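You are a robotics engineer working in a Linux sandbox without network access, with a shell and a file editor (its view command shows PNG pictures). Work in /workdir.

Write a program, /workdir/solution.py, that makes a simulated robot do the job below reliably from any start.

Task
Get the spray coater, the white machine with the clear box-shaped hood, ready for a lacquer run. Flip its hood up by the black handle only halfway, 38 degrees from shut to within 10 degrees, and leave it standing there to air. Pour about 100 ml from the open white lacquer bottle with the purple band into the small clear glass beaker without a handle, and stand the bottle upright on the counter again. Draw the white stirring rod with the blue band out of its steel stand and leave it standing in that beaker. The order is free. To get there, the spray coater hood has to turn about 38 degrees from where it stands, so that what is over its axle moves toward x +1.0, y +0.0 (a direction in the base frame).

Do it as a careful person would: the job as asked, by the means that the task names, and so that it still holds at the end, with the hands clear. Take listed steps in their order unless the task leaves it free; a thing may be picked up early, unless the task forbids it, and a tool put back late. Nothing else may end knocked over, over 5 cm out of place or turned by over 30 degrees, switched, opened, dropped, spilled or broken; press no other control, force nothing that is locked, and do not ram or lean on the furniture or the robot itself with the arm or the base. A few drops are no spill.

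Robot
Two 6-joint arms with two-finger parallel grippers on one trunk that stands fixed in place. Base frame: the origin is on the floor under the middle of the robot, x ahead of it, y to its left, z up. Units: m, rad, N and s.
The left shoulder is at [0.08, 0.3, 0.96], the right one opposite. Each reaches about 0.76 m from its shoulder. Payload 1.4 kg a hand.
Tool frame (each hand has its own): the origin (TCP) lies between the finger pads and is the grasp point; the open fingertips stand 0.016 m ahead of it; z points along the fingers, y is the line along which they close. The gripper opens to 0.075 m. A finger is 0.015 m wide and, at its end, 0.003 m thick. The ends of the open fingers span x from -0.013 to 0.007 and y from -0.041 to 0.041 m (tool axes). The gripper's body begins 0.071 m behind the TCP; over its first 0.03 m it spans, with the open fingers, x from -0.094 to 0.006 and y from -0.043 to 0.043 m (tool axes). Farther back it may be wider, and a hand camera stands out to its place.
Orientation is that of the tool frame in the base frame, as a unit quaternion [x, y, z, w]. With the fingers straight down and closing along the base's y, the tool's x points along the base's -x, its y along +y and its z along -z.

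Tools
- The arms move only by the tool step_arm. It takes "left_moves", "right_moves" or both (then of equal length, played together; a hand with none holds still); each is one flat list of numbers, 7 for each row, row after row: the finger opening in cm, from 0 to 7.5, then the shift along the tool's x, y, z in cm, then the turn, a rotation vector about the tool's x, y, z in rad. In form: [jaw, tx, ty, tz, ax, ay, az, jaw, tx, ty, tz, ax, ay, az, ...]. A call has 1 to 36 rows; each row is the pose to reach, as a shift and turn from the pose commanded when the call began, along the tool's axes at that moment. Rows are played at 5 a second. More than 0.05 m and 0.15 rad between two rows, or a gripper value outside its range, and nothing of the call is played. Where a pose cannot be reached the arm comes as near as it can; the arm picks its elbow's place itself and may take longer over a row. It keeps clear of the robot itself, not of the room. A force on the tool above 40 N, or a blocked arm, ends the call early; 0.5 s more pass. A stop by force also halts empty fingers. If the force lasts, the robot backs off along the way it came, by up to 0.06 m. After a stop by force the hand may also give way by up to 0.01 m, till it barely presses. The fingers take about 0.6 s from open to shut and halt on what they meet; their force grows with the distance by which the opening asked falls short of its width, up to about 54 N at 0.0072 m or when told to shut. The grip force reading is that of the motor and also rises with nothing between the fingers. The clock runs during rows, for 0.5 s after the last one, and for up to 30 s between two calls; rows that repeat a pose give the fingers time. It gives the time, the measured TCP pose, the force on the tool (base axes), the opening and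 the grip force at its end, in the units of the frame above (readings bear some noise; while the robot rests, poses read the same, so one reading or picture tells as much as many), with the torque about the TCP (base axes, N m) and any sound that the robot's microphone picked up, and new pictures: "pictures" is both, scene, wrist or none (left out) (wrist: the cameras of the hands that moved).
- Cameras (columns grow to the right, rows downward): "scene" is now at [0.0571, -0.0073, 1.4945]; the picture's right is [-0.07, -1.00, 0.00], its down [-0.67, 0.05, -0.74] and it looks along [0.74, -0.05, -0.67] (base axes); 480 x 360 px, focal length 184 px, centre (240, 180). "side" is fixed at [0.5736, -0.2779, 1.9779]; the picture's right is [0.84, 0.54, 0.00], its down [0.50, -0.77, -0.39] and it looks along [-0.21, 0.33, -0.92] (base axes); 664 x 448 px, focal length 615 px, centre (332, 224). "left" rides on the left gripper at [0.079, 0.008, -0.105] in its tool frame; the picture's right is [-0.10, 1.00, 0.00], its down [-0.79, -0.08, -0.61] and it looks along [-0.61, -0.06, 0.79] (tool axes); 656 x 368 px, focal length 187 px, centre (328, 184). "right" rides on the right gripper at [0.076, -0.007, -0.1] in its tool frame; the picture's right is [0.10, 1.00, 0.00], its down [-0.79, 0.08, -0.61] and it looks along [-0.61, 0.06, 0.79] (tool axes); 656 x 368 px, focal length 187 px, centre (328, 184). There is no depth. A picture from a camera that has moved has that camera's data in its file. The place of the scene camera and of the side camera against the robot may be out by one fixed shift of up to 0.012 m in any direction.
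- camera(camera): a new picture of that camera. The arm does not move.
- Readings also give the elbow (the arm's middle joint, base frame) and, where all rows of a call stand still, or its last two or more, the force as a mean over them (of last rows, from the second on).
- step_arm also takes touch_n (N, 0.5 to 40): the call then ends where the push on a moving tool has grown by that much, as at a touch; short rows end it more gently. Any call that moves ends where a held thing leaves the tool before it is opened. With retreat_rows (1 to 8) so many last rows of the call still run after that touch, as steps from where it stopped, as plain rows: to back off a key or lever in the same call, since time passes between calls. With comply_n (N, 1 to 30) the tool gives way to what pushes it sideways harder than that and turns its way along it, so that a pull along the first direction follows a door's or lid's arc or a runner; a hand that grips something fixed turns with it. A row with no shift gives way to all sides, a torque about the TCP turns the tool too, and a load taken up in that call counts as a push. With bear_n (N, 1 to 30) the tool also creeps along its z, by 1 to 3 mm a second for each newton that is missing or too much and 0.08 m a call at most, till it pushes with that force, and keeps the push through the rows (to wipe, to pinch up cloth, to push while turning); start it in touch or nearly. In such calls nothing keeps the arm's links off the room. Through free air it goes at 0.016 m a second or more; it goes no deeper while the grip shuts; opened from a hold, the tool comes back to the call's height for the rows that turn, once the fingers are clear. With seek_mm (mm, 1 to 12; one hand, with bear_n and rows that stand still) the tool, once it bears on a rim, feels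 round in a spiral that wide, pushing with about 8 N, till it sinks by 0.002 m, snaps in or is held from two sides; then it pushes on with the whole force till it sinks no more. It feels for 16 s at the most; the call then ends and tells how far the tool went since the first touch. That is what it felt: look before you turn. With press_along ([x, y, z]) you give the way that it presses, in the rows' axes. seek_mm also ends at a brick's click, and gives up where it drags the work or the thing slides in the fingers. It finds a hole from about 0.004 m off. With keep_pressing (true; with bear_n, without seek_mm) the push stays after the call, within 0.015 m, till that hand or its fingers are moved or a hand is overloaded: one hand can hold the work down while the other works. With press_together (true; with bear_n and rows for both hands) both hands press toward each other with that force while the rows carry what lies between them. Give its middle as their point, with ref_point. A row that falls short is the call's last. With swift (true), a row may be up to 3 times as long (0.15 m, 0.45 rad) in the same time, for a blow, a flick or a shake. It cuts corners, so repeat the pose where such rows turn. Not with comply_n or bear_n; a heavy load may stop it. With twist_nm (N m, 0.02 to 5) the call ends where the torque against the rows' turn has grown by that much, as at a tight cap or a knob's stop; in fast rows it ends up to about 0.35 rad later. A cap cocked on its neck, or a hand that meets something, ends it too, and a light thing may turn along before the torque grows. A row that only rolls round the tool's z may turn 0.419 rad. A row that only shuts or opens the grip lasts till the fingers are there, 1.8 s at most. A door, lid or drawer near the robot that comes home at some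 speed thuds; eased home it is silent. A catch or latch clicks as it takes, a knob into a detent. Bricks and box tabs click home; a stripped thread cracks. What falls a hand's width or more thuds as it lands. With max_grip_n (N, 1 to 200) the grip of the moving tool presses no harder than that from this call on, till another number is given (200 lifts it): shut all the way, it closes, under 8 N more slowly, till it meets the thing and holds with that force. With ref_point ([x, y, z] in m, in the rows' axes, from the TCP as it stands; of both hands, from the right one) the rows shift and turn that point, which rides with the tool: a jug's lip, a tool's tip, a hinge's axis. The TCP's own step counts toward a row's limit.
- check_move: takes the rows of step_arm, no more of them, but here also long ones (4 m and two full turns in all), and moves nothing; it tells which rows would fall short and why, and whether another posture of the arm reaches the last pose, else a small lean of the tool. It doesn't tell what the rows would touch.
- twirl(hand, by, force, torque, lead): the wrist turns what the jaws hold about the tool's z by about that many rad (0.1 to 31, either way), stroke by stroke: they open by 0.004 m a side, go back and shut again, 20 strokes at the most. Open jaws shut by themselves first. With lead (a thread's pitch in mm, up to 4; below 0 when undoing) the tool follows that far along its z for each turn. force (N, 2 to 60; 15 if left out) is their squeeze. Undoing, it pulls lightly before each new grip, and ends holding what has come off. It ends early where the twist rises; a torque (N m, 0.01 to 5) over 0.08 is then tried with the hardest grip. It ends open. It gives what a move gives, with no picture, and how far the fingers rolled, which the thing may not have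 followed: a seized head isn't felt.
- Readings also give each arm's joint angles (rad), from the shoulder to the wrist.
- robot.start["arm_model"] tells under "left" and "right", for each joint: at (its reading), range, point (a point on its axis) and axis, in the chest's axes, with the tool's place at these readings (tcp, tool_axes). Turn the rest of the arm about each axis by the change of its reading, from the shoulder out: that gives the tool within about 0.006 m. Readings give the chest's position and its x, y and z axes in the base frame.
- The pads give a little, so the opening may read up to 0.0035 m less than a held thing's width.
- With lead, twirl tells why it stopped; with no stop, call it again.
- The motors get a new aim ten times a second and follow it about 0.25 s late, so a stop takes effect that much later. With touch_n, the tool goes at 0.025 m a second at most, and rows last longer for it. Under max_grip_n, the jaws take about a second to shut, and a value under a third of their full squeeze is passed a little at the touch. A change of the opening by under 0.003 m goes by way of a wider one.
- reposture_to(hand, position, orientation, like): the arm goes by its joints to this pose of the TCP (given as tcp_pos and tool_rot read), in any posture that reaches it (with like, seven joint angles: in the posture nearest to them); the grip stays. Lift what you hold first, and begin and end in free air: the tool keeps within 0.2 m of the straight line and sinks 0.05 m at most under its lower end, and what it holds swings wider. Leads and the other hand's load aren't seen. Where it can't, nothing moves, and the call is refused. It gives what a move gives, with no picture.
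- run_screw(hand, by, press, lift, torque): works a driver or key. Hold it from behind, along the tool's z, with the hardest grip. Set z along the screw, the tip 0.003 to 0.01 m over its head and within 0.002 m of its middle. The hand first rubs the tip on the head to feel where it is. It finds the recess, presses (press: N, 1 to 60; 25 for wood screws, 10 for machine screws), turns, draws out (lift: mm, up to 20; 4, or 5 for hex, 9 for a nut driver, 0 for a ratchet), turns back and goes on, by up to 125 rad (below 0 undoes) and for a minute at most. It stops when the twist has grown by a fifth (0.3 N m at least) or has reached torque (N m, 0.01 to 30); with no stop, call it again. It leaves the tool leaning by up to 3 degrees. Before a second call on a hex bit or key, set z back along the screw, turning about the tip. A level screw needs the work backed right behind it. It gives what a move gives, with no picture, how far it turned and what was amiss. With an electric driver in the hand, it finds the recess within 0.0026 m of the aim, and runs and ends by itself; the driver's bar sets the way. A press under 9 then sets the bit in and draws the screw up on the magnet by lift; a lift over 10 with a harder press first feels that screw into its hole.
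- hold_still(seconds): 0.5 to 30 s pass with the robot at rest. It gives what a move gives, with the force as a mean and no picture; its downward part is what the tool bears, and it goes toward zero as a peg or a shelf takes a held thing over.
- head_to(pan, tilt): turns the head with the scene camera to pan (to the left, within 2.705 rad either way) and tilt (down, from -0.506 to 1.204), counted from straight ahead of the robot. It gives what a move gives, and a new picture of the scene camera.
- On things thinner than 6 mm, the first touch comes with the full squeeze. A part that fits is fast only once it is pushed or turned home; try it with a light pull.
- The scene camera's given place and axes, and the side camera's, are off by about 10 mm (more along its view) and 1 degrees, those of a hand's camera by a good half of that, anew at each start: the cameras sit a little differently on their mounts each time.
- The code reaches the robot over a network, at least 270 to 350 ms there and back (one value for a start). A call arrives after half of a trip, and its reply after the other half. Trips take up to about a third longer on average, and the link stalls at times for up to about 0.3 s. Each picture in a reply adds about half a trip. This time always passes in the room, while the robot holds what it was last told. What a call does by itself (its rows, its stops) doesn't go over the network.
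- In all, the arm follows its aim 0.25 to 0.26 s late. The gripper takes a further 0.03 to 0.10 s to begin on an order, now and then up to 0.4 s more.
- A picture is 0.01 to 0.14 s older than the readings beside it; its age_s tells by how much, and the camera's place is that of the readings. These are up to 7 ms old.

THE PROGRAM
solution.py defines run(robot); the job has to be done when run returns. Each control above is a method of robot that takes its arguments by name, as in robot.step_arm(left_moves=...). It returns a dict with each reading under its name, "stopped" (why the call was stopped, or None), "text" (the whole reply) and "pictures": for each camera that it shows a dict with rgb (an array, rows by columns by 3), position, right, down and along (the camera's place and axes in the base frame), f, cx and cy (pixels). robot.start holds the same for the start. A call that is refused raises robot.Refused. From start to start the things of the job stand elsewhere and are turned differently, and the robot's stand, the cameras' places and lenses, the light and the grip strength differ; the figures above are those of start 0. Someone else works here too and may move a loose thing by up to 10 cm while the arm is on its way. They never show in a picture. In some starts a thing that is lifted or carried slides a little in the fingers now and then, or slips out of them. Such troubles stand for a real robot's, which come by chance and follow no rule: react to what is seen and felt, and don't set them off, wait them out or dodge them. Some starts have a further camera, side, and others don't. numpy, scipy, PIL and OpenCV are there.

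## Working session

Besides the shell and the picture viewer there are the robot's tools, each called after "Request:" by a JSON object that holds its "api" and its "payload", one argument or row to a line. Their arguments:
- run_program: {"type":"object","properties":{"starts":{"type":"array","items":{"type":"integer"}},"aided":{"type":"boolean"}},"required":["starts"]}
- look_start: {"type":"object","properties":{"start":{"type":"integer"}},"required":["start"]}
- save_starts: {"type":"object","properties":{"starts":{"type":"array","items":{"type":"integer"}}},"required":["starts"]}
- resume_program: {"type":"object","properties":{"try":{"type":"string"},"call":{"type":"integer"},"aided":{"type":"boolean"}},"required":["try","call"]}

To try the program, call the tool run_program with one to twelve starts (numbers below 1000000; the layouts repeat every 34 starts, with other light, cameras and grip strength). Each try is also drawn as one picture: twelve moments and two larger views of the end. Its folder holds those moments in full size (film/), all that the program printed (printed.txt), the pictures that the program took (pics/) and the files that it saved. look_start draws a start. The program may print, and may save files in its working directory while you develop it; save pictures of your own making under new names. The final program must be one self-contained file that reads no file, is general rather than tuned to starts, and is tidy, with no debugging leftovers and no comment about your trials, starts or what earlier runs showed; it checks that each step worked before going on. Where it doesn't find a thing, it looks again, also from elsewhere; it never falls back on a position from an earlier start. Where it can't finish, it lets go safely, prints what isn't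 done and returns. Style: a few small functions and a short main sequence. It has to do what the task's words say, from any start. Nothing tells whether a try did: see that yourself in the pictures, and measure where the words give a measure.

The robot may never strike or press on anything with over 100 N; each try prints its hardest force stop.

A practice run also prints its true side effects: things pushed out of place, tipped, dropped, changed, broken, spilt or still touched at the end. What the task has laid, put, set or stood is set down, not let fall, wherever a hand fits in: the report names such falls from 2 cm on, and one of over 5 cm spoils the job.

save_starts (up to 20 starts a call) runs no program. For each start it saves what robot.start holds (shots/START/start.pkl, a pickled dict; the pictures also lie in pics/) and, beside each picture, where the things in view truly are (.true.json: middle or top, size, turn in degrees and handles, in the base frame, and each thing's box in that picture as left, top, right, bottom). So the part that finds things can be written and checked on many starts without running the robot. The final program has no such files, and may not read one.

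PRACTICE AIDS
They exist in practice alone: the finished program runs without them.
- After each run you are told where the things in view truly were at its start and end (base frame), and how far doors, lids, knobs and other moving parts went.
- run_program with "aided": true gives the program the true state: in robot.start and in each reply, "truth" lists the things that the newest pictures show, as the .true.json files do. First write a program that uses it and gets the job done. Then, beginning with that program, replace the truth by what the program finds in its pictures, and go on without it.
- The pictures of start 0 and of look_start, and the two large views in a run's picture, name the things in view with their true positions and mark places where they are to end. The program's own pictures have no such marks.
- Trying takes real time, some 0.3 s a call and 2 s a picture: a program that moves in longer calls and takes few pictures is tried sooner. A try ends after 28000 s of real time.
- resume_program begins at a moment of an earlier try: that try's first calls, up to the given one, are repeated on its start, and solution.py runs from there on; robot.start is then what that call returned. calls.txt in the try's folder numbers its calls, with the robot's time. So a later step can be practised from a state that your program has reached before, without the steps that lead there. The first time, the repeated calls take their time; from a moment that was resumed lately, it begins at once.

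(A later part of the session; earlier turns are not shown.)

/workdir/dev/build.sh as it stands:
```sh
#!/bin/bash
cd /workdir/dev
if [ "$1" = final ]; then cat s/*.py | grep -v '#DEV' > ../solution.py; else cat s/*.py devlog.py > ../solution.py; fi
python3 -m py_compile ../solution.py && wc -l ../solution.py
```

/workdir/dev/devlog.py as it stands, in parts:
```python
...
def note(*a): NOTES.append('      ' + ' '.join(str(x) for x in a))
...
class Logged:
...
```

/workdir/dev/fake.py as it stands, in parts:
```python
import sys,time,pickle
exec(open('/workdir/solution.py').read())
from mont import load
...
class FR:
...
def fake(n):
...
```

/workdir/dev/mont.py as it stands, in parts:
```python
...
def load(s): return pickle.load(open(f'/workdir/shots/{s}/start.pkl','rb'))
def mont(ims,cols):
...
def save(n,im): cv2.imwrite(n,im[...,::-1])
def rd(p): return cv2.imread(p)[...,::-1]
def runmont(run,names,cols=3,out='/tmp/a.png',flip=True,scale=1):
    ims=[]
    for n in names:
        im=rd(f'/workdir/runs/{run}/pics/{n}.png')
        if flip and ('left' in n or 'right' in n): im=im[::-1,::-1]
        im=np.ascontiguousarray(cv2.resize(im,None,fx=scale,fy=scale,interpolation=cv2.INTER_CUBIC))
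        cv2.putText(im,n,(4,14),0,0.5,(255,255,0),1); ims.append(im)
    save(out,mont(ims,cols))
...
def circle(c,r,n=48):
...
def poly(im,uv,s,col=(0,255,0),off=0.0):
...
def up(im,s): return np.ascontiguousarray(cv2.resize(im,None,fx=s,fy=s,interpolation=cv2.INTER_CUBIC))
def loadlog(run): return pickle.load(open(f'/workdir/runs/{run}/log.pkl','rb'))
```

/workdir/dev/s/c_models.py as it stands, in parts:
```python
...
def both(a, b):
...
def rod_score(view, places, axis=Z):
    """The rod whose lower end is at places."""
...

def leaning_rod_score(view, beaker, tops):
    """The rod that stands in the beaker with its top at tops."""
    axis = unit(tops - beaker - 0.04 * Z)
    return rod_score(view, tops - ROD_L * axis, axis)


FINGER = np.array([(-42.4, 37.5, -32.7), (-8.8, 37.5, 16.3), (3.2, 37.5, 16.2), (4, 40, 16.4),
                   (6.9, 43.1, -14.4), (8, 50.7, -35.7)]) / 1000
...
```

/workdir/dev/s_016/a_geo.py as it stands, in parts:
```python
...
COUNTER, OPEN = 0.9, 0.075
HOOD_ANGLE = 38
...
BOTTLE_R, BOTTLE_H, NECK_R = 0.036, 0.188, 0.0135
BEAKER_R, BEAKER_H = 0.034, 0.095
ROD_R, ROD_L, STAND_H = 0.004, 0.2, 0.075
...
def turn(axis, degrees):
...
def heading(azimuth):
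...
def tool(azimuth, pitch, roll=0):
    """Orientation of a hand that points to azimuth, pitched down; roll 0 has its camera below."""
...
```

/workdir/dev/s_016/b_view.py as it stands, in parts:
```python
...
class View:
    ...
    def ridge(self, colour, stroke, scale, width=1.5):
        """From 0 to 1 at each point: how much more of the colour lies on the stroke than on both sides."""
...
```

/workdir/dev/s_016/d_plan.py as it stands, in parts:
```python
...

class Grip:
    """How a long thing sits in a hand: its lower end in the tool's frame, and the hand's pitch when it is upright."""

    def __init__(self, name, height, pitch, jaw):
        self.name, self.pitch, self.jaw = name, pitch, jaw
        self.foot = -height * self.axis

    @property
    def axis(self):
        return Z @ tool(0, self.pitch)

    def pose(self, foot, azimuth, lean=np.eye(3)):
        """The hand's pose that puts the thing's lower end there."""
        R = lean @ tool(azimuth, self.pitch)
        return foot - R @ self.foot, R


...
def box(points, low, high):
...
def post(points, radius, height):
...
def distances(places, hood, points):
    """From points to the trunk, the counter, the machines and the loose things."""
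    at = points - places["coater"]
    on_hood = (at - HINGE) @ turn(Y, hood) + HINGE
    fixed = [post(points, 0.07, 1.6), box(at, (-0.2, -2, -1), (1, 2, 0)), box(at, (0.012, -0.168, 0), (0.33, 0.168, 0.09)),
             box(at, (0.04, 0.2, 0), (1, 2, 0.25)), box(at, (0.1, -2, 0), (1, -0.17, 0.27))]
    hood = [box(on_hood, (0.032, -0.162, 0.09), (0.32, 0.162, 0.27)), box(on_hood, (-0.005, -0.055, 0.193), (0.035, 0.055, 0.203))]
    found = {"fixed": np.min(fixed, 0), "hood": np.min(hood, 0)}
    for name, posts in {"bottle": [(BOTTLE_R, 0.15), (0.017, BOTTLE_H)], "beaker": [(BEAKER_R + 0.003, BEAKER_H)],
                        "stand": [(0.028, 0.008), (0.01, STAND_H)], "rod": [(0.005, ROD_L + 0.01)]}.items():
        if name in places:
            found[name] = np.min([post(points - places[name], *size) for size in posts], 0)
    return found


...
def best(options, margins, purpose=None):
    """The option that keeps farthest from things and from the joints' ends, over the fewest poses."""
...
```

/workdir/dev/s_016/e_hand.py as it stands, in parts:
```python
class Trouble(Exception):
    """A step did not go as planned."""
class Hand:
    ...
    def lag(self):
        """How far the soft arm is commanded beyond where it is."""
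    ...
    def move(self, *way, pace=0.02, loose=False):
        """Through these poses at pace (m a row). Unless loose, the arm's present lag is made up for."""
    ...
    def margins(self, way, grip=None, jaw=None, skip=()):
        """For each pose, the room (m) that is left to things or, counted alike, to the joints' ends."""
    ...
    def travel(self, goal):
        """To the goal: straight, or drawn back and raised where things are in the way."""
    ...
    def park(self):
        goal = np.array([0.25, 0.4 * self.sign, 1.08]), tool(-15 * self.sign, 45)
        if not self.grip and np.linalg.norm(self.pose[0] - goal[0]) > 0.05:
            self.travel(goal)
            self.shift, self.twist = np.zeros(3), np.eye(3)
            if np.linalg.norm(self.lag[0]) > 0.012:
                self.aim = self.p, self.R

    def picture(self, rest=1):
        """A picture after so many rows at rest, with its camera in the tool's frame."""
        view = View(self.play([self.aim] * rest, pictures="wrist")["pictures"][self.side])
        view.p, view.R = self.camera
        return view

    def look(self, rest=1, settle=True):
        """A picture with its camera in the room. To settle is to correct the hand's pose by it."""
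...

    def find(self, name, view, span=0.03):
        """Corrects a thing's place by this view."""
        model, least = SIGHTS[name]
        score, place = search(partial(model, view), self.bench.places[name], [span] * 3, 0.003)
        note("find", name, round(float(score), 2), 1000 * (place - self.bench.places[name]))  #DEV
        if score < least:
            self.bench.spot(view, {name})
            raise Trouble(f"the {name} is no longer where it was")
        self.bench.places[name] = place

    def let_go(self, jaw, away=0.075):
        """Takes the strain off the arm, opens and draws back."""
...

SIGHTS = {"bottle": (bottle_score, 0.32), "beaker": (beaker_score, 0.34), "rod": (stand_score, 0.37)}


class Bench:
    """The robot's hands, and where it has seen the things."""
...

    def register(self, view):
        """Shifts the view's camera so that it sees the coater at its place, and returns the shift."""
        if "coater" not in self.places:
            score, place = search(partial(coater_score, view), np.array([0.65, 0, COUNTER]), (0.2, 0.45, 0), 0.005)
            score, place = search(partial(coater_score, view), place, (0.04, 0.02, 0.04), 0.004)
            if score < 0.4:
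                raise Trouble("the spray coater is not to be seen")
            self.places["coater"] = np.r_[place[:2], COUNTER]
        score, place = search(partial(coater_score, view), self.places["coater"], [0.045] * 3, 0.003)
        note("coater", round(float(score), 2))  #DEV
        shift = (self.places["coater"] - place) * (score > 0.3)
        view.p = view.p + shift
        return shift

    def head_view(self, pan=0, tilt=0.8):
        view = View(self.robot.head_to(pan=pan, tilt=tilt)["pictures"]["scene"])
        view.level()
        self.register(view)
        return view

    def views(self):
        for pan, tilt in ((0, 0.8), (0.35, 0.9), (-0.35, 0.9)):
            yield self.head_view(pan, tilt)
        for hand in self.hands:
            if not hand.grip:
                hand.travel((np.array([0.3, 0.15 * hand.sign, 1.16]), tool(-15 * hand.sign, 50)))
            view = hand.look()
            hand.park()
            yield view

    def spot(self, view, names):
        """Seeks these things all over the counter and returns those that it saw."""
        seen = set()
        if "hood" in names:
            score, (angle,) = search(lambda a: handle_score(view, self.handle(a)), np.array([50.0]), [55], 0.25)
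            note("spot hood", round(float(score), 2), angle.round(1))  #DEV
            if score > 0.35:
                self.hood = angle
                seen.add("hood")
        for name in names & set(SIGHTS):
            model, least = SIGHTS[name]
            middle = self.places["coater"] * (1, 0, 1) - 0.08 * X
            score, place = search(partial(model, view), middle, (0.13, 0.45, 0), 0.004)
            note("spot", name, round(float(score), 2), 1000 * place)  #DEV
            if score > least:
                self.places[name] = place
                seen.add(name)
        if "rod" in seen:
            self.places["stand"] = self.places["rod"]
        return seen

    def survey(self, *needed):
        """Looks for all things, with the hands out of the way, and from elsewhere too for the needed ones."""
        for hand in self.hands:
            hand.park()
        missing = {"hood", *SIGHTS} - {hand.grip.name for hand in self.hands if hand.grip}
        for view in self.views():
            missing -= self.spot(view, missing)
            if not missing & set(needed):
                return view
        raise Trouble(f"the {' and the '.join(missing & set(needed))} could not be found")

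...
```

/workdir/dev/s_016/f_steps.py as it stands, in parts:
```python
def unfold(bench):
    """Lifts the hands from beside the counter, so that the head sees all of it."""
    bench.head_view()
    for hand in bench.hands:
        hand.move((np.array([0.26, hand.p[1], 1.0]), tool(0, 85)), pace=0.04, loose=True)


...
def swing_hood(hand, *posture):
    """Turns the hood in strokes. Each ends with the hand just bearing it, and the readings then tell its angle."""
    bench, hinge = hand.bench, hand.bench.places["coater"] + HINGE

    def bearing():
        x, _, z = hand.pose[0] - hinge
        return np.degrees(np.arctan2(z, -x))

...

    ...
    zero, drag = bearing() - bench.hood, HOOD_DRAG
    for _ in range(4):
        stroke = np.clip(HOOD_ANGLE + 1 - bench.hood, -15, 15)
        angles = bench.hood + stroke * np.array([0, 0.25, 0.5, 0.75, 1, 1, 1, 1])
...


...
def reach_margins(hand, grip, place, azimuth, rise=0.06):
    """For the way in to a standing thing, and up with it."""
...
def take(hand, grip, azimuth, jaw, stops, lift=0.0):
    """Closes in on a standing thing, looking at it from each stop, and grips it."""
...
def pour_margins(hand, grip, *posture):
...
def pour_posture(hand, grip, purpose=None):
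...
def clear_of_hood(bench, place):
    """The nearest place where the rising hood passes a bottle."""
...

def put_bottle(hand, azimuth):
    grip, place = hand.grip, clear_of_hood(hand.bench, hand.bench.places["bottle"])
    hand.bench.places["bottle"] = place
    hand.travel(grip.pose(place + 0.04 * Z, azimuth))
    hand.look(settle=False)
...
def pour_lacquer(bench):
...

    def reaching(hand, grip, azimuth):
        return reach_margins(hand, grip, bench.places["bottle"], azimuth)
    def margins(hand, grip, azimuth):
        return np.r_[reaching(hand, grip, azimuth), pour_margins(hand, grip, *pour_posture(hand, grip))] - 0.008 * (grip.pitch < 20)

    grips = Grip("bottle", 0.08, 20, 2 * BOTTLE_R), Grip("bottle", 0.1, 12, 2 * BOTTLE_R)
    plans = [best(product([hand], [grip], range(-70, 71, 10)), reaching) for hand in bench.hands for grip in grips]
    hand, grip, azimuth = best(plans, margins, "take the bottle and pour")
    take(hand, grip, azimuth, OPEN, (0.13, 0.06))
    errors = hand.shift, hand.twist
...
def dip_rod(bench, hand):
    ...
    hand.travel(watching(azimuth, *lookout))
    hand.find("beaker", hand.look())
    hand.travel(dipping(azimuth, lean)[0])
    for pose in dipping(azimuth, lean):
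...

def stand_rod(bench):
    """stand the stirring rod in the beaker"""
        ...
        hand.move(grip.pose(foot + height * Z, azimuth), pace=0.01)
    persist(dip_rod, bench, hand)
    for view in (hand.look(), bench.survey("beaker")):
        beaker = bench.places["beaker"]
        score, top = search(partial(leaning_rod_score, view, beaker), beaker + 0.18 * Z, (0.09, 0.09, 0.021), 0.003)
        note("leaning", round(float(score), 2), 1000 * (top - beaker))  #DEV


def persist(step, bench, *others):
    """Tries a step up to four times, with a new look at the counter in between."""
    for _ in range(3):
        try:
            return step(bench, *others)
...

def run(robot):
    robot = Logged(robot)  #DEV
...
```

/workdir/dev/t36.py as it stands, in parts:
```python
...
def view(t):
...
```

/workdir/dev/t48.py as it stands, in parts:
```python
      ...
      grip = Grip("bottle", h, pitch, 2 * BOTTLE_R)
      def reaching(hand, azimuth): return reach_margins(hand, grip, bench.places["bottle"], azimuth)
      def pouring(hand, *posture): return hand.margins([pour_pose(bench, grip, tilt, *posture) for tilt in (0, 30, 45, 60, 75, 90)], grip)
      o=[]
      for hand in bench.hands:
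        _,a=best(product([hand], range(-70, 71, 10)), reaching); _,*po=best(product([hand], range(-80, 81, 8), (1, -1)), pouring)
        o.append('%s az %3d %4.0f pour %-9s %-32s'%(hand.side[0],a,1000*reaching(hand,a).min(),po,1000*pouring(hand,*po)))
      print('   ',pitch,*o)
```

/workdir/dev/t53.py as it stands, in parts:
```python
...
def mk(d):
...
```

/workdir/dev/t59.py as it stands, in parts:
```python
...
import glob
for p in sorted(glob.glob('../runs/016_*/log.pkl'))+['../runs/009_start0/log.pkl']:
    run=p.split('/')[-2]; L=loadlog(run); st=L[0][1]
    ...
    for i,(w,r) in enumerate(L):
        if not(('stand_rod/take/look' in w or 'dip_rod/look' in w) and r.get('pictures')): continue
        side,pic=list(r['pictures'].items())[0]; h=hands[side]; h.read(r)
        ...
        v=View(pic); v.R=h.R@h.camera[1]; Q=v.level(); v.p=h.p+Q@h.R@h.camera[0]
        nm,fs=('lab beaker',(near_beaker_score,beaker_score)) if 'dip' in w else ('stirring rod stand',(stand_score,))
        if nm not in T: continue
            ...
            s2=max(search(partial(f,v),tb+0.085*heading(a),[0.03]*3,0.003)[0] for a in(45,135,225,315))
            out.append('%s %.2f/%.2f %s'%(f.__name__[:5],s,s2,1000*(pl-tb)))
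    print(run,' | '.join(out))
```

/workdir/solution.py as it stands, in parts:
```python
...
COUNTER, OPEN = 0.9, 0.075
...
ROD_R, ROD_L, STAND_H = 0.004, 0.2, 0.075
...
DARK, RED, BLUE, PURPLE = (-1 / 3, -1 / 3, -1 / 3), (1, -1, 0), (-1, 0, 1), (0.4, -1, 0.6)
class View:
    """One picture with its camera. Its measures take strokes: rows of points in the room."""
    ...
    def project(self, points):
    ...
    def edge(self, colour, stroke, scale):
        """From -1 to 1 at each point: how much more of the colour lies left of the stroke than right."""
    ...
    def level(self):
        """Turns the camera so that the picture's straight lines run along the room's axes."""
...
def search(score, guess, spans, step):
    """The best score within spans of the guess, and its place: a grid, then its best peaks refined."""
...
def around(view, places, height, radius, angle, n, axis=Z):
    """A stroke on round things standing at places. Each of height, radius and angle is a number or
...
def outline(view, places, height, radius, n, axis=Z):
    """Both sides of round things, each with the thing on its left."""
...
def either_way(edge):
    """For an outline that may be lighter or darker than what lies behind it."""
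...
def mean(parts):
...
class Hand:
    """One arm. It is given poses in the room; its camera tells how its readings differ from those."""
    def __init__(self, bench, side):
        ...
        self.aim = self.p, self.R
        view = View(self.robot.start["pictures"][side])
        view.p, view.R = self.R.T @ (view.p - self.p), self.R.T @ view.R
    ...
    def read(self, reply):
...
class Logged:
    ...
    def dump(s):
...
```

```bash
cd /workdir/dev; cat > t60.py <<'E'
exec(open('/workdir/solution.py').read())
from mont import *
from fake import FR
import glob
OUT=[]; ims=[]
for p in sorted(glob.glob('../runs/016_*/log.pkl'))+['../runs/009_start0/log.pkl']:
    run=p.split('/')[-2]; L=loadlog(run); st=L[0][1]
    class B: robot=FR(st)
    hands={s:Hand(B,s) for s in('left','right')}
    for i,(w,r) in enumerate(L):
        if not(('stand_rod/take/look' in w) and r.get('pictures')): continue
        side,pic=list(r['pictures'].items())[0]; h=hands[side]; h.read(r)
        T={t['name']:t for t in r['truth']}
        v=View(pic); v.R=h.R@h.camera[1]; Q=v.level(); v.p=h.p+Q@h.R@h.camera[0]
        tb=np.r_[T['stirring rod stand']['centre'][:2],.9]
        s,pl=search(partial(stand_score,v),tb,[0.03]*3,0.003); P=pl[None]; Pr=P+.008*Z
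        tube=mean([v.edge(DARK, s, 0.4) for s in outline(v, P, (0.015, 0.065), 0.01, 8)]); foot=mean([v.edge(BLUE,around(v, P, 0.005, 0.028, (-1.4, 1.4), 16),0.15)])
        band=mean([v.edge(BLUE,s,.5) for s in outline(v, Pr, (0.179, 0.192), ROD_R, 6)]); shaft=mean([either_way(v.edge(DARK,s,.25)) for s in outline(v, Pr, (0.075, 0.165), ROD_R, 6)])
        print(run,i,'tube %.2f foot %.2f band %.2f shaft %.2f'%(tube[0],foot[0],band[0],shaft[0]))
        OUT.append(dict(run=run,i=i,rgb=v.rgb,f=v.f,c=v.centre,p=v.p,R=v.R,truth=tb,place=pl))
        if run[-2:] in('t2','t0','13'):
            im=up(v.rgb,2)
            for z,rr in((.005,.028),(.075,.01),(.187,.004),(.2,.004)): poly(im,v.project(circle(pl+z*Z,rr)),2,(0,255,0),0.5)
            ims.append(np.ascontiguousarray(im[::-1,::-1][:,400:920]))
import pickle; pickle.dump(OUT,open('/tmp/rods.pkl','wb'))
save('/tmp/a.png',mont(ims,3))
E
time python3 t60.py
```

```text
016_start1 260 tube 0.74 foot 0.54 band 0.77 shaft 0.28
016_start1 262 tube 0.62 foot 0.07 band 0.75 shaft 0.36
016_start13 92 tube 0.69 foot 0.64 band 0.74 shaft 0.47
016_start13 94 tube 0.55 foot 0.07 band 0.81 shaft 0.30
016_start16 80 tube 0.59 foot 0.67 band 0.56 shaft 0.70
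016_start16 82 tube 0.49 foot 0.00 band 0.83 shaft 0.68
016_start2 82 tube 0.62 foot 0.02 band 0.79 shaft 0.43
016_start2 84 tube 0.49 foot 0.00 band 0.79 shaft 0.36
016_start5 80 tube 0.68 foot 0.59 band 0.90 shaft 0.59
016_start5 82 tube 0.65 foot 0.20 band 0.87 shaft 0.45
016_start7 30 tube 0.68 foot 0.12 band 0.83 shaft 0.53
016_start7 32 tube 0.56 foot 0.08 band 0.78 shaft 0.49
009_start0 85 tube 0.47 foot 0.00 band 0.67 shaft 0.34
009_start0 87 tube 0.43 foot 0.00 band 0.65 shaft 0.34
real	0m8.012s
user	0m8.764s
sys	0m0.691s
```

View /tmp/a.png

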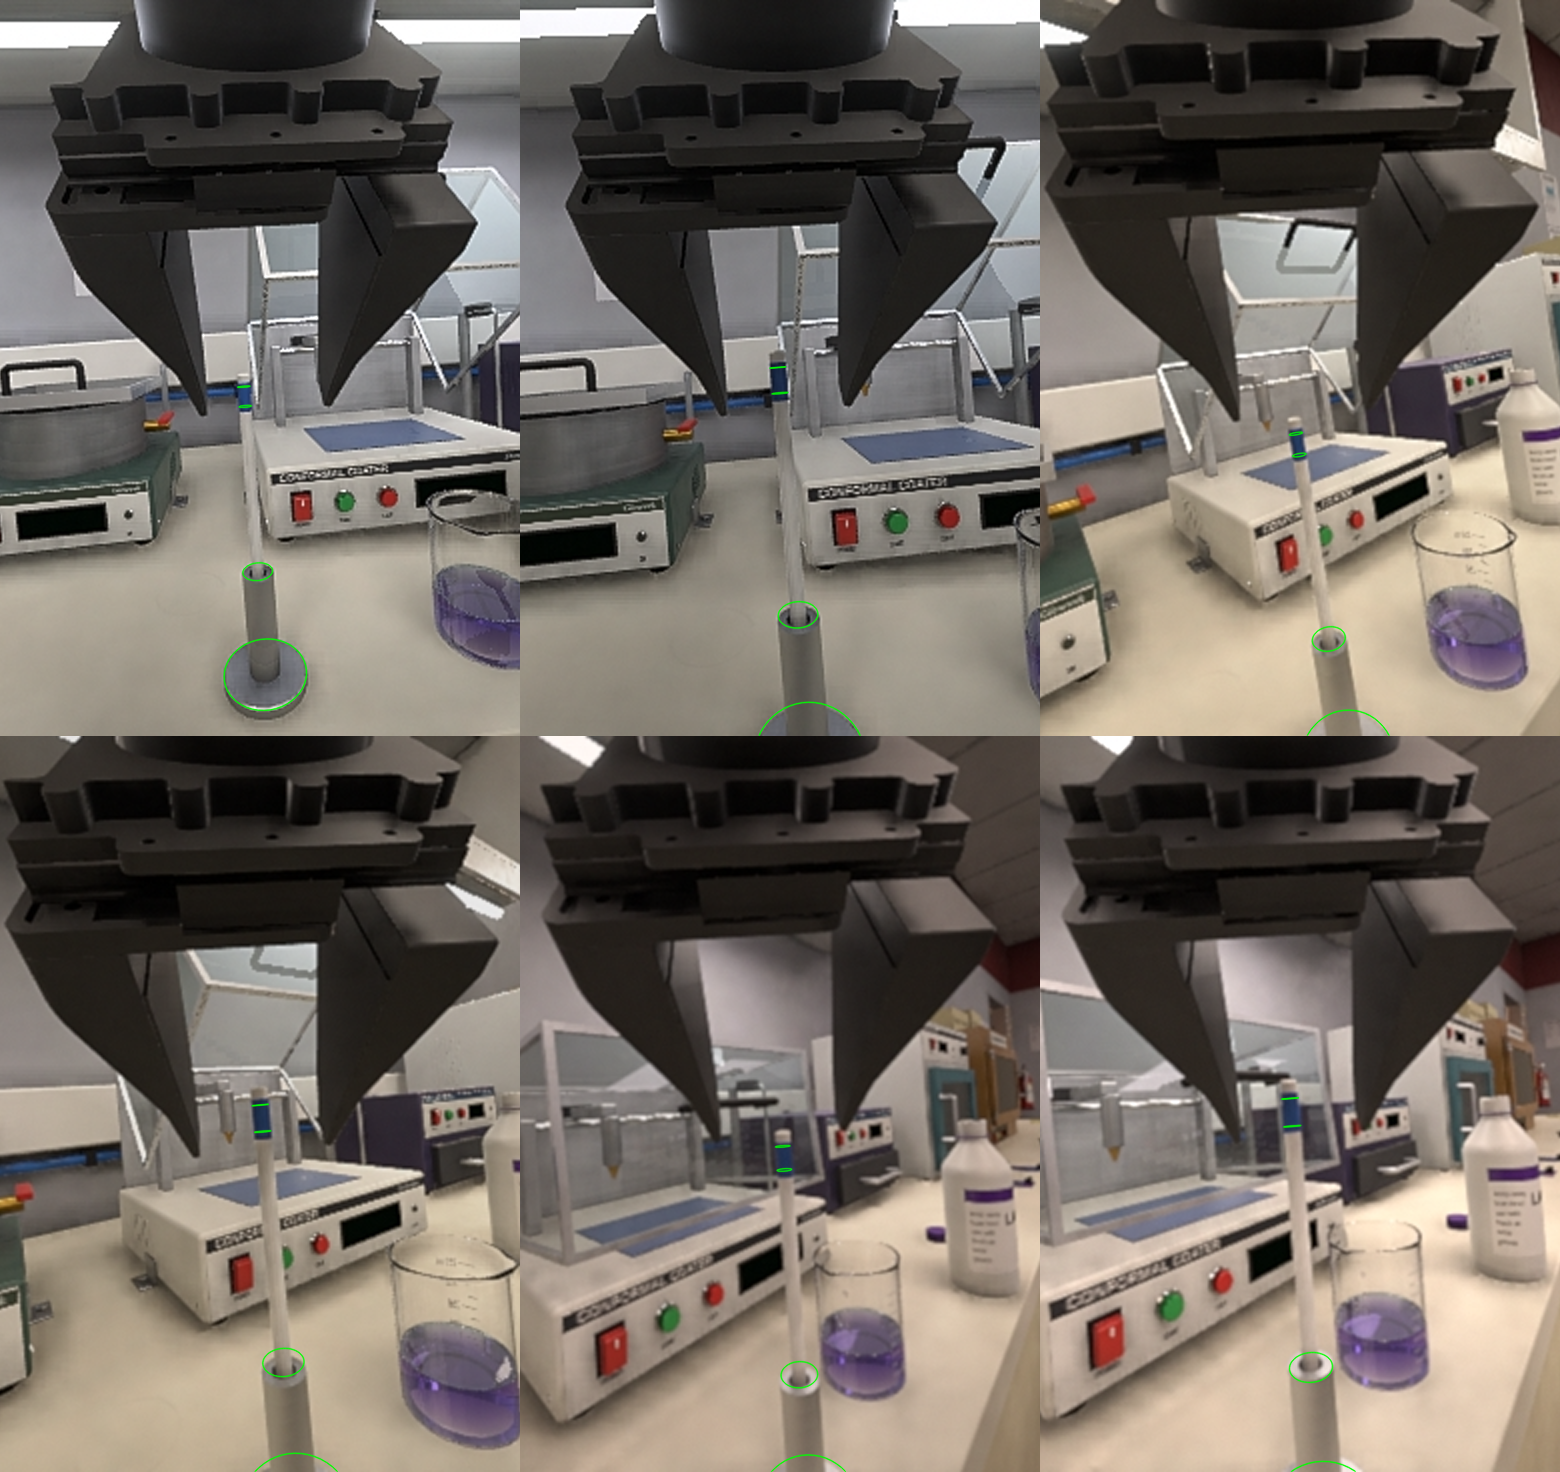

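```bash
cd /workdir/dev; cat > t61.py <<'E'
from t53 import *
D=pickle.load(open('/tmp/rods.pkl','rb'))
def a(view,places):
    tube=outline(view,places,(0.035,0.07),0.01,8)
    return both(mean([view.edge(DARK,s,0.3) for s in tube]),rod_score(view,places+0.008*Z))
def b(view,places):
    tube=outline(view,places,(0.035,0.07),0.01,8)
    mouth=around(view,places,STAND_H,0.0055,(-1,1),8)
    return both(mean([view.edge(DARK,s,0.3) for s in tube]+[view.ridge(DARK,mouth,0.3,2.5)]),rod_score(view,places+0.008*Z))
for d in D:
    v=mk(d); out=[]
    for f in (a,b):
        s,pl=search(partial(f,v),d['truth'],[0.03]*3,0.003)
        s2=max(search(partial(f,v),d['truth']+0.085*heading(a_),[0.03]*3,0.003)[0] for a_ in(45,135,225,315))
        out.append('%.2f/%.2f %s'%(s,s2,1000*(pl-d['place'])))
    print(d['run'],d['i'],' | '.join(out))
E
time python3 t61.py
```

```text
016_start1 260 0.75/0.41 [-9.2  3.4  0.2] | 0.67/0.36 [ 0.4 -0.2 -0.2]
016_start1 262 0.72/0.28 [-7.9  2.6  0.2] | 0.67/0.23 [-1.9  0.6  0.2]
016_start13 92 0.82/0.22 [-9.4  0.4  1.1] | 0.74/0.24 [ 0.2 -0.2 -0.2]
016_start13 94 0.69/0.31 [-9.8  0.6  0.5] | 0.67/0.23 [-3.   0.2  0. ]
016_start16 80 0.75/0.28 [-19.5   0.8   2.1] | 0.69/0.25 [-0.3  0.2 -0. ]
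016_start16 82 0.75/0.34 [-7.7  0.2 -0.2] | 0.69/0.28 [1.8 0.  0. ]
016_start2 82 0.74/0.46 [-5.7  3.6  1.7] | 0.70/0.38 [-2.7  1.7  0.6]
016_start2 84 0.68/0.39 [-4.1  2.8  0.4] | 0.65/0.32 [-4.1  2.6  0.4]
016_start5 80 0.82/0.34 [-6.5  1.5  0.4] | 0.79/0.32 [-2.2  0.4  0.2]
016_start5 82 0.73/0.39 [-4.9  1.3 -0.2] | 0.70/0.33 [-1.2  0.4 -0.2]
016_start7 30 0.78/0.32 [-4.7  1.5  0.7] | 0.73/0.29 [-2.6  0.8  0.4]
016_start7 32 0.69/0.31 [-11.8   3.6  -0.6] | 0.66/0.30 [-1.7  0.6 -0.2]
009_start0 85 0.62/0.32 [-6.4  7.5  0.6] | 0.53/0.27 [-1.   1.2  0.2]
009_start0 87 0.63/0.28 [ 0.4 -0.6  0. ] | 0.52/0.26 [ 2.4 -2.8 -0. ]
real	0m23.983s
user	0m23.847s
sys	0m0.304s
```

```bash
cd /workdir/dev; python3 - <<'E'
def sub(p,*pairs):
    t=open(p).read()
    for a,b in pairs:
        assert t.count(a)==1,(p,a,t.count(a))
        t=t.replace(a,b)
    open(p,'w').write(t)
sub('s/c_models.py',('''def leaning_rod_score(''','''def near_stand_score(view, places):
    """From close by, the tube's mouth shows and the stand's foot does not."""
    tube = [view.edge(DARK, s, 0.3) for s in outline(view, places, (0.035, 0.07), 0.01, 8)]
    mouth = view.ridge(DARK, around(view, places, STAND_H, 0.0055, (-1, 1), 8), 0.3, 2.5)
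    return both(mean(tube + [mouth]), rod_score(view, places + 0.008 * Z))


def leaning_rod_score('''),
('''FINGER = np.array(''','''# For each thing its model and the least score that counts as seeing it.
FROM_ABOVE = {"bottle": (bottle_score, 0.32), "beaker": (beaker_score, 0.34), "rod": (stand_score, 0.36)}
FROM_CLOSE = {"bottle": (bottle_score, 0.32), "beaker": (near_beaker_score, 0.54), "rod": (near_stand_score, 0.43)}

FINGER = np.array('''))
sub('s/d_plan.py',('''    fixed = [post(points, 0.07, 1.6), box(at, (-0.2, -2, -1), (1, 2, 0)), box(at, (0.012, -0.168, 0), (0.33, 0.168, 0.09)),
             box(at, (0.04, 0.2, 0), (1, 2, 0.25)), box(at, (0.1, -2, 0), (1, -0.17, 0.27))]
    hood = [box(on_hood, (0.032, -0.162, 0.09), (0.32, 0.162, 0.27)), box(on_hood, (-0.005, -0.055, 0.193), (0.035, 0.055, 0.203))]
    found = {"fixed": np.min(fixed, 0), "hood": np.min(hood, 0)}
    for name, posts in {"bottle": [(BOTTLE_R, 0.15), (0.017, BOTTLE_H)], "beaker": [(BEAKER_R + 0.003, BEAKER_H)],
                        "stand": [(0.028, 0.008), (0.01, STAND_H)], "rod": [(0.005, ROD_L + 0.01)]}.items():
''','''    found = {"fixed": np.min([post(points, 0.07, 1.6)] + [box(at, *corners) for corners in FIXED_BOXES], 0),
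             "hood": np.min([box(on_hood, *corners) for corners in HOOD_BOXES], 0)}
    for name, posts in POSTS.items():
'''),
('''class Grip:''','''# Boxes from the coater's place: the counter, the coater, its neighbours, and the clutter in front of those.
FIXED_BOXES = [((-0.2, -2, -1), (1, 2, 0)), ((0.012, -0.168, 0), (0.33, 0.168, 0.09)),
               ((0.04, 0.2, 0), (1, 2, 0.25)), ((0.1, -2, 0), (1, -0.17, 0.27)),
               ((-0.12, 0.36, 0), (1, 2, 0.05)), ((-0.15, 0.45, 0), (1, 2, 0.15)), ((-0.09, -2, 0), (1, -0.315, 0.03))]
HOOD_BOXES = [((0.032, -0.162, 0.09), (0.32, 0.162, 0.27)), ((-0.005, -0.055, 0.193), (0.035, 0.055, 0.203))]
# The loose things as posts (radius, height).
POSTS = {"bottle": [(BOTTLE_R, 0.15), (0.017, BOTTLE_H)], "beaker": [(BEAKER_R + 0.003, BEAKER_H)],
         "stand": [(0.028, 0.008), (0.01, STAND_H)], "rod": [(0.005, ROD_L + 0.01)]}


class Grip:'''))
sub('s/e_hand.py',('''        goal = np.array([0.25, 0.4 * self.sign, 1.08]), tool(-15 * self.sign, 45)
        if not self.grip and np.linalg.norm(self.pose[0] - goal[0]) > 0.05:
            self.travel(goal)
            self.shift, self.twist = np.zeros(3), np.eye(3)
            if np.linalg.norm(self.lag[0]) > 0.012:
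''','''        """Out of the head's view of the counter."""
        goal = np.array([0.25, 0.4 * self.sign, 1.08]), tool(-15 * self.sign, self.grip.pitch if self.grip else 45)
        if np.linalg.norm(self.pose[0] - goal[0]) > 0.05:
            self.travel(goal)
            self.shift, self.twist = np.zeros(3), np.eye(3)
            if not self.grip and np.linalg.norm(self.lag[0]) > 0.012:
'''),
('''    def find(self, name, view, span=0.03):
        """Corrects a thing's place by this view."""
        model, least = SIGHTS[name]
        score, place = search(partial(model, view), self.bench.places[name], [span] * 3, 0.003)
''','''    def find(self, name, view, span=0.03, sights=FROM_CLOSE):
        """Corrects a thing's place by this view."""
        model, least = sights[name]
        score, place = search(partial(model, view), self.bench.places[name], (span, span, min(span, 0.021)), 0.003)
'''),
('''SIGHTS = {"bottle": (bottle_score, 0.32), "beaker": (beaker_score, 0.34), "rod": (stand_score, 0.37)}


''',''),
('''        for name in names & set(SIGHTS):
            model, least = SIGHTS[name]''','''        for name in names & set(FROM_ABOVE):
            model, least = FROM_ABOVE[name]'''),
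('''{"hood", *SIGHTS}''','''{"hood", *FROM_ABOVE}'''))
sub('s/f_steps.py',
('''    for _ in range(4):
        stroke = np.clip(HOOD_ANGLE + 1 - bench.hood, -15, 15)''','''    for _ in range(5):
        stroke = np.clip(HOOD_ANGLE + 1 - bench.hood, -13.5, 13.5)'''),
('''def put_bottle(hand, azimuth):
    grip, place = hand.grip, clear_of_hood(hand.bench, hand.bench.places["bottle"])
    hand.bench.places["bottle"] = place
''','''def put_bottle(bench, hand, azimuth):
    """Stands the bottle where it stood, or as near to it as there is room."""
    def has_room(place):
        return min(*reach_margins(hand, grip, place, azimuth), *hand.margins([grip.pose(place + 0.03 * Z, azimuth)], grip)) > 0

    grip = hand.grip
    places = [clear_of_hood(bench, bench.places["bottle"] + aside * Y) for aside in (0, -0.05, 0.05, -0.1, 0.1)]
    place = bench.places["bottle"] = next(filter(has_room, places), places[0])
'''),
('''        return np.r_[reaching(hand, grip, azimuth), pour_margins(hand, grip, *pour_posture(hand, grip))] - 0.008 * (grip.pitch < 20)

    grips = Grip("bottle", 0.08, 20, 2 * BOTTLE_R), Grip("bottle", 0.1, 12, 2 * BOTTLE_R)
''','''        steadiness = 0.1 if grip is grips[0] else 0.008
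        return np.r_[reaching(hand, grip, azimuth), pour_margins(hand, grip, *pour_posture(hand, grip)), steadiness]

    grips = Grip("bottle", 0.08, 20, 2 * BOTTLE_R), Grip("bottle", 0.105, 9, 2 * BOTTLE_R)
'''),
('''            put_bottle(hand, azimuth)''','''            persist(put_bottle, bench, hand, azimuth)'''),
('''    hand.find("beaker", hand.look())
    hand.travel(dipping''','''    hand.find("beaker", hand.look(), sights=FROM_ABOVE)
    hand.travel(dipping'''),
('''def stand_rod(bench):''','''def lay_rod(bench, hand):
    """Lays the rod on a free part of the counter."""
    def laying(x, y, azimuth):
        foot = bench.places["coater"] + (x, y, 0)
        return [hand.grip.pose(foot + height * Z, azimuth, turn(heading(azimuth + 90), lean))
                for height, lean in ((0.12, 60), (0.06, 75), (0.014, 78))]

    options = product((-0.17, -0.12), np.arange(-0.25, 0.3, 0.05), range(-90, 91, 30))
    way = laying(*best(options, lambda *option: hand.margins(laying(*option), hand.grip), "lay the rod down"))
    hand.travel(way[0])
    hand.move(*way, pace=0.01)
    hand.let_go(0.03)


def stand_rod(bench):'''),
('''    persist(dip_rod, bench, hand)
    for view in (hand.look(), bench.survey("beaker")):
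        beaker = bench.places["beaker"]
        score, top = search(partial(leaning_rod_score, view, beaker), beaker + 0.18 * Z, (0.09, 0.09, 0.021), 0.003)
        note("leaning", round(float(score), 2), 1000 * (top - beaker))  #DEV
''','''    try:
        persist(dip_rod, bench, hand)
    finally:
        if hand.grip:
            persist(lay_rod, bench, hand)
    beaker = bench.places["beaker"]
    score, top = search(partial(leaning_rod_score, hand.look(), beaker), beaker + 0.18 * Z, (0.09, 0.09, 0.021), 0.003)
    note("leaning", round(float(score), 2), 1000 * (top - beaker))  #DEV
    if score < 0.5:
        raise Trouble("the rod does not stand in the beaker")
'''),
)
E
./build.sh; cat > t62.py <<'E'
from fake import *
import fake as F
for n in map(int,sys.argv[1:]):
    bench=fake(n); bench.hood=38; out=[]
    for h,p in ((0.08,20),(0.105,9),(0.11,4)):
        grip=Grip("bottle",h,p,2*BOTTLE_R); res=[]
        for hand in bench.hands:
            f=lambda hand,grip,az: reach_margins(hand,grip,bench.places["bottle"],az)
            o=best(product([hand],[grip],range(-70,71,10)),f); po=pour_posture(hand,grip)
            res.append('%s az%d %d p%s %d'%(hand.side[0],o[2],1000*f(*o).min(),po,1000*pour_margins(hand,grip,*po).min()))
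        out.append(' ; '.join(res))
    print(n,' || '.join(out),flush=True)
E
(python3 t62.py $(seq 0 16) > /tmp/o1.txt &  python3 t62.py $(seq 17 33) > /tmp/o2.txt; wait); cat /tmp/o1.txt /tmp/o2.txt
```

```text
940 ../solution.py
0 l az-40 45 p(-48, 1) 20 ; r az0 71 p(72, -1) 20 || l az-40 39 p(-40, 1) 27 ; r az0 56 p(72, -1) 27 || l az-40 32 p(-40, 1) 27 ; r az0 38 p(72, -1) 27
1 l az0 27 p(-48, 1) 20 ; r az10 35 p(64, -1) 20 || l az0 31 p(-56, 1) 27 ; r az10 30 p(56, -1) 27 || l az0 23 p(-64, 1) 27 ; r az0 23 p(64, -1) 27
2 l az-50 18 p(-64, 1) 20 ; r az0 22 p(64, -1) 20 || l az-30 19 p(-56, 1) 27 ; r az0 19 p(56, -1) 27 || l az-20 13 p(-64, 1) 27 ; r az0 13 p(64, -1) 27
3 l az-30 48 p(8, -1) 20 ; r az-10 61 p(48, -1) 20 || l az-10 48 p(-32, 1) 27 ; r az-10 53 p(48, -1) 27 || l az-10 45 p(-16, 1) 27 ; r az-10 43 p(-16, 1) 27
4 l az-30 18 p(-8, 1) 20 ; r az0 18 p(-8, 1) 20 || l az-10 19 p(-8, 1) 27 ; r az0 19 p(-8, 1) 27 || l az0 13 p(-16, 1) 27 ; r az0 13 p(-16, 1) 27
5 l az-20 46 p(-8, 1) 20 ; r az0 54 p(72, -1) 20 || l az-10 44 p(-8, 1) 27 ; r az-10 44 p(72, -1) 20 || l az-10 36 p(-8, 1) 27 ; r az-10 36 p(-8, 1) 24
6 l az-30 23 p(-32, 1) 20 ; r az0 33 p(64, -1) 20 || l az-10 26 p(-32, 1) 27 ; r az0 27 p(72, -1) 27 || l az-10 18 p(-16, 1) 27 ; r az0 19 p(72, -1) 27
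7 l az-50 -20 p(0, 1) 15 ; r az0 18 p(8, 1) 0 || l az-50 17 p(-8, 1) 19 ; r az0 19 p(0, 1) 3 || l az-40 13 p(-8, 1) 22 ; r az0 13 p(0, 1) 15
8 l az10 41 p(-8, 1) 20 ; r az10 41 p(64, -1) 13 || l az-20 30 p(-8, 1) 27 ; r az10 34 p(72, -1) 20 || l az-20 23 p(-16, 1) 27 ; r az10 26 p(72, -1) 27
9 l az0 41 p(-8, 1) 20 ; r az0 41 p(64, -1) 20 || l az-20 29 p(-32, 1) 27 ; r az10 33 p(72, -1) 27 || l az-20 22 p(-16, 1) 27 ; r az10 25 p(64, -1) 27
10 l az-50 6 p(-32, 1) 20 ; r az0 18 p(48, -1) 20 || l az-40 19 p(-32, 1) 27 ; r az0 19 p(48, -1) 27 || l az-30 13 p(-16, 1) 27 ; r az0 13 p(-16, 1) 27
11 l az0 19 p(-8, 1) 20 ; r az0 19 p(72, -1) 20 || l az0 19 p(-32, 1) 27 ; r az0 19 p(72, -1) 27 || l az0 13 p(-16, 1) 27 ; r az0 13 p(72, -1) 27
12 l az-10 18 p(-8, 1) 20 ; r az0 18 p(72, -1) 20 || l az-10 19 p(-8, 1) 27 ; r az0 19 p(72, -1) 27 || l az0 13 p(-16, 1) 27 ; r az0 13 p(72, -1) 27
13 l az0 18 p(-48, 1) 20 ; r az0 18 p(64, -1) 20 || l az0 19 p(-56, 1) 27 ; r az0 19 p(56, -1) 27 || l az0 13 p(-56, 1) 27 ; r az0 13 p(64, -1) 27
14 l az-10 33 p(-8, 1) 13 ; r az0 34 p(72, -1) 0 || l az-10 27 p(-8, 1) 23 ; r az0 28 p(0, 1) 10 || l az0 20 p(-8, 1) 26 ; r az0 20 p(-8, 1) 16
15 l az10 41 p(-40, 1) 20 ; r az10 41 p(72, -1) 20 || l az-20 31 p(-32, 1) 27 ; r az10 35 p(72, -1) 27 || l az-20 23 p(-32, 1) 27 ; r az10 27 p(72, -1) 27
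16 l az0 31 p(0, 1) 9 ; r az0 31 p(40, 1) -119 || l az0 25 p(0, 1) 15 ; r az0 25 p(40, 1) -72 || l az0 18 p(0, 1) 15 ; r az0 18 p(56, -1) -44
17 l az-10 53 p(-72, 1) 20 ; r az20 58 p(64, -1) 20 || l az-10 50 p(-72, 1) 27 ; r az0 57 p(72, -1) 27 || l az0 43 p(-72, 1) 27 ; r az0 49 p(64, -1) 27
18 l az-40 -45 p(-64, 1) 20 ; r az20 12 p(64, -1) 20 || l az-20 -13 p(-56, 1) 27 ; r az10 19 p(64, -1) 27 || l az-20 5 p(-56, 1) 27 ; r az0 13 p(72, -1) 27
19 l az-10 23 p(-64, 1) 20 ; r az0 24 p(64, -1) 20 || l az0 21 p(-56, 1) 27 ; r az0 21 p(56, -1) 27 || l az0 14 p(-64, 1) 27 ; r az0 14 p(64, -1) 27
20 l az-30 -2 p(-64, 1) 20 ; r az30 12 p(64, -1) 20 || l az-30 13 p(-64, 1) 27 ; r az30 18 p(64, -1) 27 || l az-20 13 p(-64, 1) 27 ; r az0 13 p(64, -1) 27
21 l az-50 -95 p(-16, 1) 20 ; r az0 18 p(64, -1) 20 || l az-50 -22 p(-8, 1) 27 ; r az0 19 p(72, -1) 27 || l az-50 2 p(-48, 1) 27 ; r az0 13 p(72, -1) 27
22 l az10 50 p(-48, 1) 20 ; r az10 57 p(64, -1) 20 || l az-30 38 p(-56, 1) 27 ; r az20 45 p(56, -1) 27 || l az-30 30 p(-56, 1) 27 ; r az10 39 p(64, -1) 27
23 l az-10 18 p(-16, 1) 20 ; r az0 18 p(72, -1) 20 || l az0 19 p(-8, 1) 27 ; r az0 19 p(72, -1) 27 || l az0 13 p(-16, 1) 27 ; r az0 13 p(72, -1) 27
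24 l az-10 18 p(-64, 1) 20 ; r az0 18 p(72, -1) 20 || l az-10 19 p(-56, 1) 27 ; r az0 19 p(72, -1) 27 || l az-10 13 p(-64, 1) 27 ; r az0 13 p(72, -1) 27
25 l az-20 16 p(-56, 1) 20 ; r az10 18 p(72, -1) 20 || l az-10 19 p(-56, 1) 27 ; r az0 19 p(72, -1) 27 || l az0 13 p(-56, 1) 27 ; r az0 13 p(72, -1) 27
26 l az-30 26 p(-8, 1) 20 ; r az0 38 p(-8, 1) 20 || l az-20 27 p(-8, 1) 27 ; r az0 31 p(-8, 1) 27 || l az-10 22 p(-8, 1) 27 ; r az0 23 p(-8, 1) 27
27 l az-40 13 p(-64, 1) 20 ; r az0 18 p(72, -1) 20 || l az-30 19 p(-72, 1) 27 ; r az0 19 p(72, -1) 27 || l az-20 13 p(-72, 1) 27 ; r az0 13 p(72, -1) 27
28 l az-10 18 p(-8, 1) 20 ; r az0 18 p(0, 1) 20 || l az0 19 p(-8, 1) 27 ; r az0 19 p(-8, 1) 27 || l az0 13 p(-8, 1) 27 ; r az0 13 p(-8, 1) 27
29 l az-30 -6 p(-8, 1) 20 ; r az30 18 p(72, -1) 20 || l az-30 9 p(-8, 1) 27 ; r az20 19 p(72, -1) 27 || l az-30 13 p(-16, 1) 27 ; r az0 13 p(72, -1) 27
30 l az-30 8 p(-16, 1) 20 ; r az0 18 p(64, -1) 20 || l az-20 19 p(-32, 1) 27 ; r az0 19 p(72, -1) 27 || l az-20 13 p(-16, 1) 27 ; r az0 13 p(-16, 1) 27
31 l az-50 -13 p(-48, 1) 20 ; r az0 18 p(64, -1) 20 || l az-40 17 p(-56, 1) 27 ; r az0 19 p(64, -1) 27 || l az-30 13 p(-56, 1) 27 ; r az0 13 p(64, -1) 27
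32 l az-50 18 p(0, 1) 15 ; r az0 18 p(8, 1) 17 || l az-30 19 p(8, 1) 13 ; r az0 19 p(8, 1) 13 || l az-20 13 p(8, 1) 14 ; r az0 13 p(8, 1) 14
33 l az-10 20 p(-72, 1) 20 ; r az10 20 p(72, -1) 20 || l az0 19 p(-72, 1) 27 ; r az0 19 p(72, -1) 27 || l az0 13 p(-72, 1) 27 ; r az0 13 p(72, -1) 27
```

```bash
cd /workdir/dev; python3 - <<'E'
def sub(p,*pairs):
    t=open(p).read()
    for a,b in pairs:
        assert t.count(a)==1,(p,a,t.count(a))
        t=t.replace(a,b)
    open(p,'w').write(t)
t=open('s/f_steps.py').read()
a=t.index('    def reaching(hand, grip, azimuth):'); b=t.index('    take(hand, grip, azimuth, OPEN')
t=t[:a]+'''    def reaching(hand, azimuth):
        return reach_margins(hand, grip, bench.places["bottle"], azimuth)

    def margins(hand, azimuth):
        return np.r_[reaching(hand, azimuth), pour_margins(hand, grip, *pour_posture(hand, grip))]

    grip = Grip("bottle", 0.105, 9, 2 * BOTTLE_R)
    plans = [best(product([hand], range(-70, 71, 10)), reaching) for hand in bench.hands]
    hand, azimuth = best(plans, margins, "take the bottle and pour")
'''+t[b:]
a=t.index('def run(robot):')
t=t[:a]+'''def attempt(step, bench):
    try:
        persist(step, bench)
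    except Trouble as trouble:
        print(f"Not done: {step.__doc__}, as {trouble}.")


def run(robot):
    robot = Logged(robot)  #DEV
    bench = Bench(robot)
    attempt(unfold, bench)
    if bottle_in_the_way(bench):
        attempt(pour_lacquer, bench)
    for step in (raise_hood, pour_lacquer, stand_rod, raise_hood):
        attempt(step, bench)
    robot.dump()  #DEV
'''
open('s/f_steps.py','w').write(t)
sub('s/f_steps.py',('''    """Lifts the hands from beside the counter, so that the head sees all of it."""
    bench.head_view()
    for hand in bench.hands:
        hand.move((np.array([0.26, hand.p[1], 1.0]), tool(0, 85)), pace=0.04, loose=True)
''','''    """raise the hands and look over the counter"""
    for hand in bench.hands:
        hand.move((np.array([0.26, hand.p[1], 1.0]), tool(0, 85)), pace=0.04, loose=True)
    bench.head_view()
    bench.survey()
'''),
('''def put_bottle(bench''','''def bottle_in_the_way(bench):
    place = bench.places.get("bottle")
    return place is not None and (place - clear_of_hood(bench, place))[0] > 0.015


def put_bottle(bench'''))
E
sed -n '/^def unfold/,/^def hood_pose/p' s_016/f_steps.py; python3 - <<'E'
import pickle,numpy as np
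for s in range(0,34,3):
    d=pickle.load(open(f'/workdir/shots/{s}/start.pkl','rb')); print(s,np.round(d['left_tcp_pos'],2),np.round(d['right_tcp_pos'],2),d['head pan, tilt'])
E
```

```text
def unfold(bench):
    """Lifts the hands from beside the counter, so that the head sees all of it."""
    bench.head_view()
    for hand in bench.hands:
        hand.move((np.array([0.26, hand.p[1], 1.0]), tool(0, 85)), pace=0.04, loose=True)


def hood_pose(hand, angle, shut, raised, roll):
0 [0.3  0.3  0.89] [ 0.31 -0.3   0.88] [-0.07, 0.74]
3 [0.31 0.3  0.89] [ 0.31 -0.3   0.88] [0.019, 0.632]
6 [0.4  0.3  0.89] [ 0.4  -0.3   0.89] [-0.099, 0.686]
9 [0.31 0.3  0.89] [ 0.31 -0.3   0.88] [-0.08, 0.707]
12 [0.31 0.3  0.89] [ 0.31 -0.3   0.88] [0.19, 0.675]
15 [0.3  0.25 0.89] [ 0.31 -0.3   0.88] [0.124, 0.614]
18 [0.31 0.3  0.88] [ 0.31 -0.3   0.88] [-0.003, 0.574]
21 [0.31 0.3  0.88] [ 0.31 -0.3   0.88] [-0.148, 0.742]
24 [0.3  0.25 0.89] [ 0.31 -0.3   0.88] [-0.061, 0.766]
27 [0.31 0.3  0.89] [ 0.4  -0.3   0.89] [0.01, 0.579]
30 [0.31 0.3  0.89] [ 0.31 -0.3   0.88] [-0.215, 0.674]
33 [0.3  0.3  0.89] [ 0.4  -0.3   0.89] [0.286, 0.59]
```

```bash
cd /workdir/dev; cat > sub.py <<'E'
def sub(p,*pairs):
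    t=open(p).read()
    for a,b in pairs:
        assert t.count(a)==1,(p,a,t.count(a))
        t=t.replace(a,b)
    open(p,'w').write(t)
E
python3 - <<'E'
from sub import sub
sub('s/e_hand.py',('''    def register(self, view):
        """Shifts the view's camera so that it sees the coater at its place, and returns the shift."""
        if "coater" not in self.places:
            score, place = search(partial(coater_score, view), np.array([0.65, 0, COUNTER]), (0.2, 0.45, 0), 0.005)
            score, place = search(partial(coater_score, view), place, (0.04, 0.02, 0.04), 0.004)
            if score < 0.4:
                raise Trouble("the spray coater is not to be seen")
            self.places["coater"] = np.r_[place[:2], COUNTER]
''','''    def head_views(self):
        for pan, tilt in ((0, 0.8), (0.35, 0.9), (-0.35, 0.9)):
            view = View(self.robot.head_to(pan=pan, tilt=tilt)["pictures"]["scene"])
            view.level()
            yield view

    def find_coater(self):
        for view in self.head_views():
            _, place = search(partial(coater_score, view), np.array([0.65, 0, COUNTER]), (0.2, 0.45, 0), 0.005)
            score, place = search(partial(coater_score, view), place, (0.04, 0.02, 0.04), 0.004)
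            if score > 0.4:
                self.places["coater"] = np.r_[place[:2], COUNTER]
                return
        raise Trouble("the spray coater could not be found")

    def register(self, view):
        """Shifts the view's camera so that it sees the coater at its place, and returns the shift."""
'''),
('''    def head_view(self, pan=0, tilt=0.8):
        view = View(self.robot.head_to(pan=pan, tilt=tilt)["pictures"]["scene"])
        view.level()
        self.register(view)
        return view

    def views(self):
        for pan, tilt in ((0, 0.8), (0.35, 0.9), (-0.35, 0.9)):
            yield self.head_view(pan, tilt)
''','''    def views(self):
        for view in self.head_views():
            self.register(view)
            yield view
'''),
('''                return view
''','''                return
'''))
sub('s/f_steps.py',('''    """raise the hands and look over the counter"""''','''    """Lifts the hands from beside the counter and looks over it."""'''),
('''    bench.head_view()
''','''    bench.find_coater()
'''),
('''    attempt(unfold, bench)
''','''    try:
        unfold(bench)
    except Trouble as trouble:
        print(f"Nothing is done, as {trouble}.")
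        return
'''))
E
./build.sh; python3 -m pyflakes ../solution.py 2>/dev/null | head
```

```text
957 ../solution.py
```

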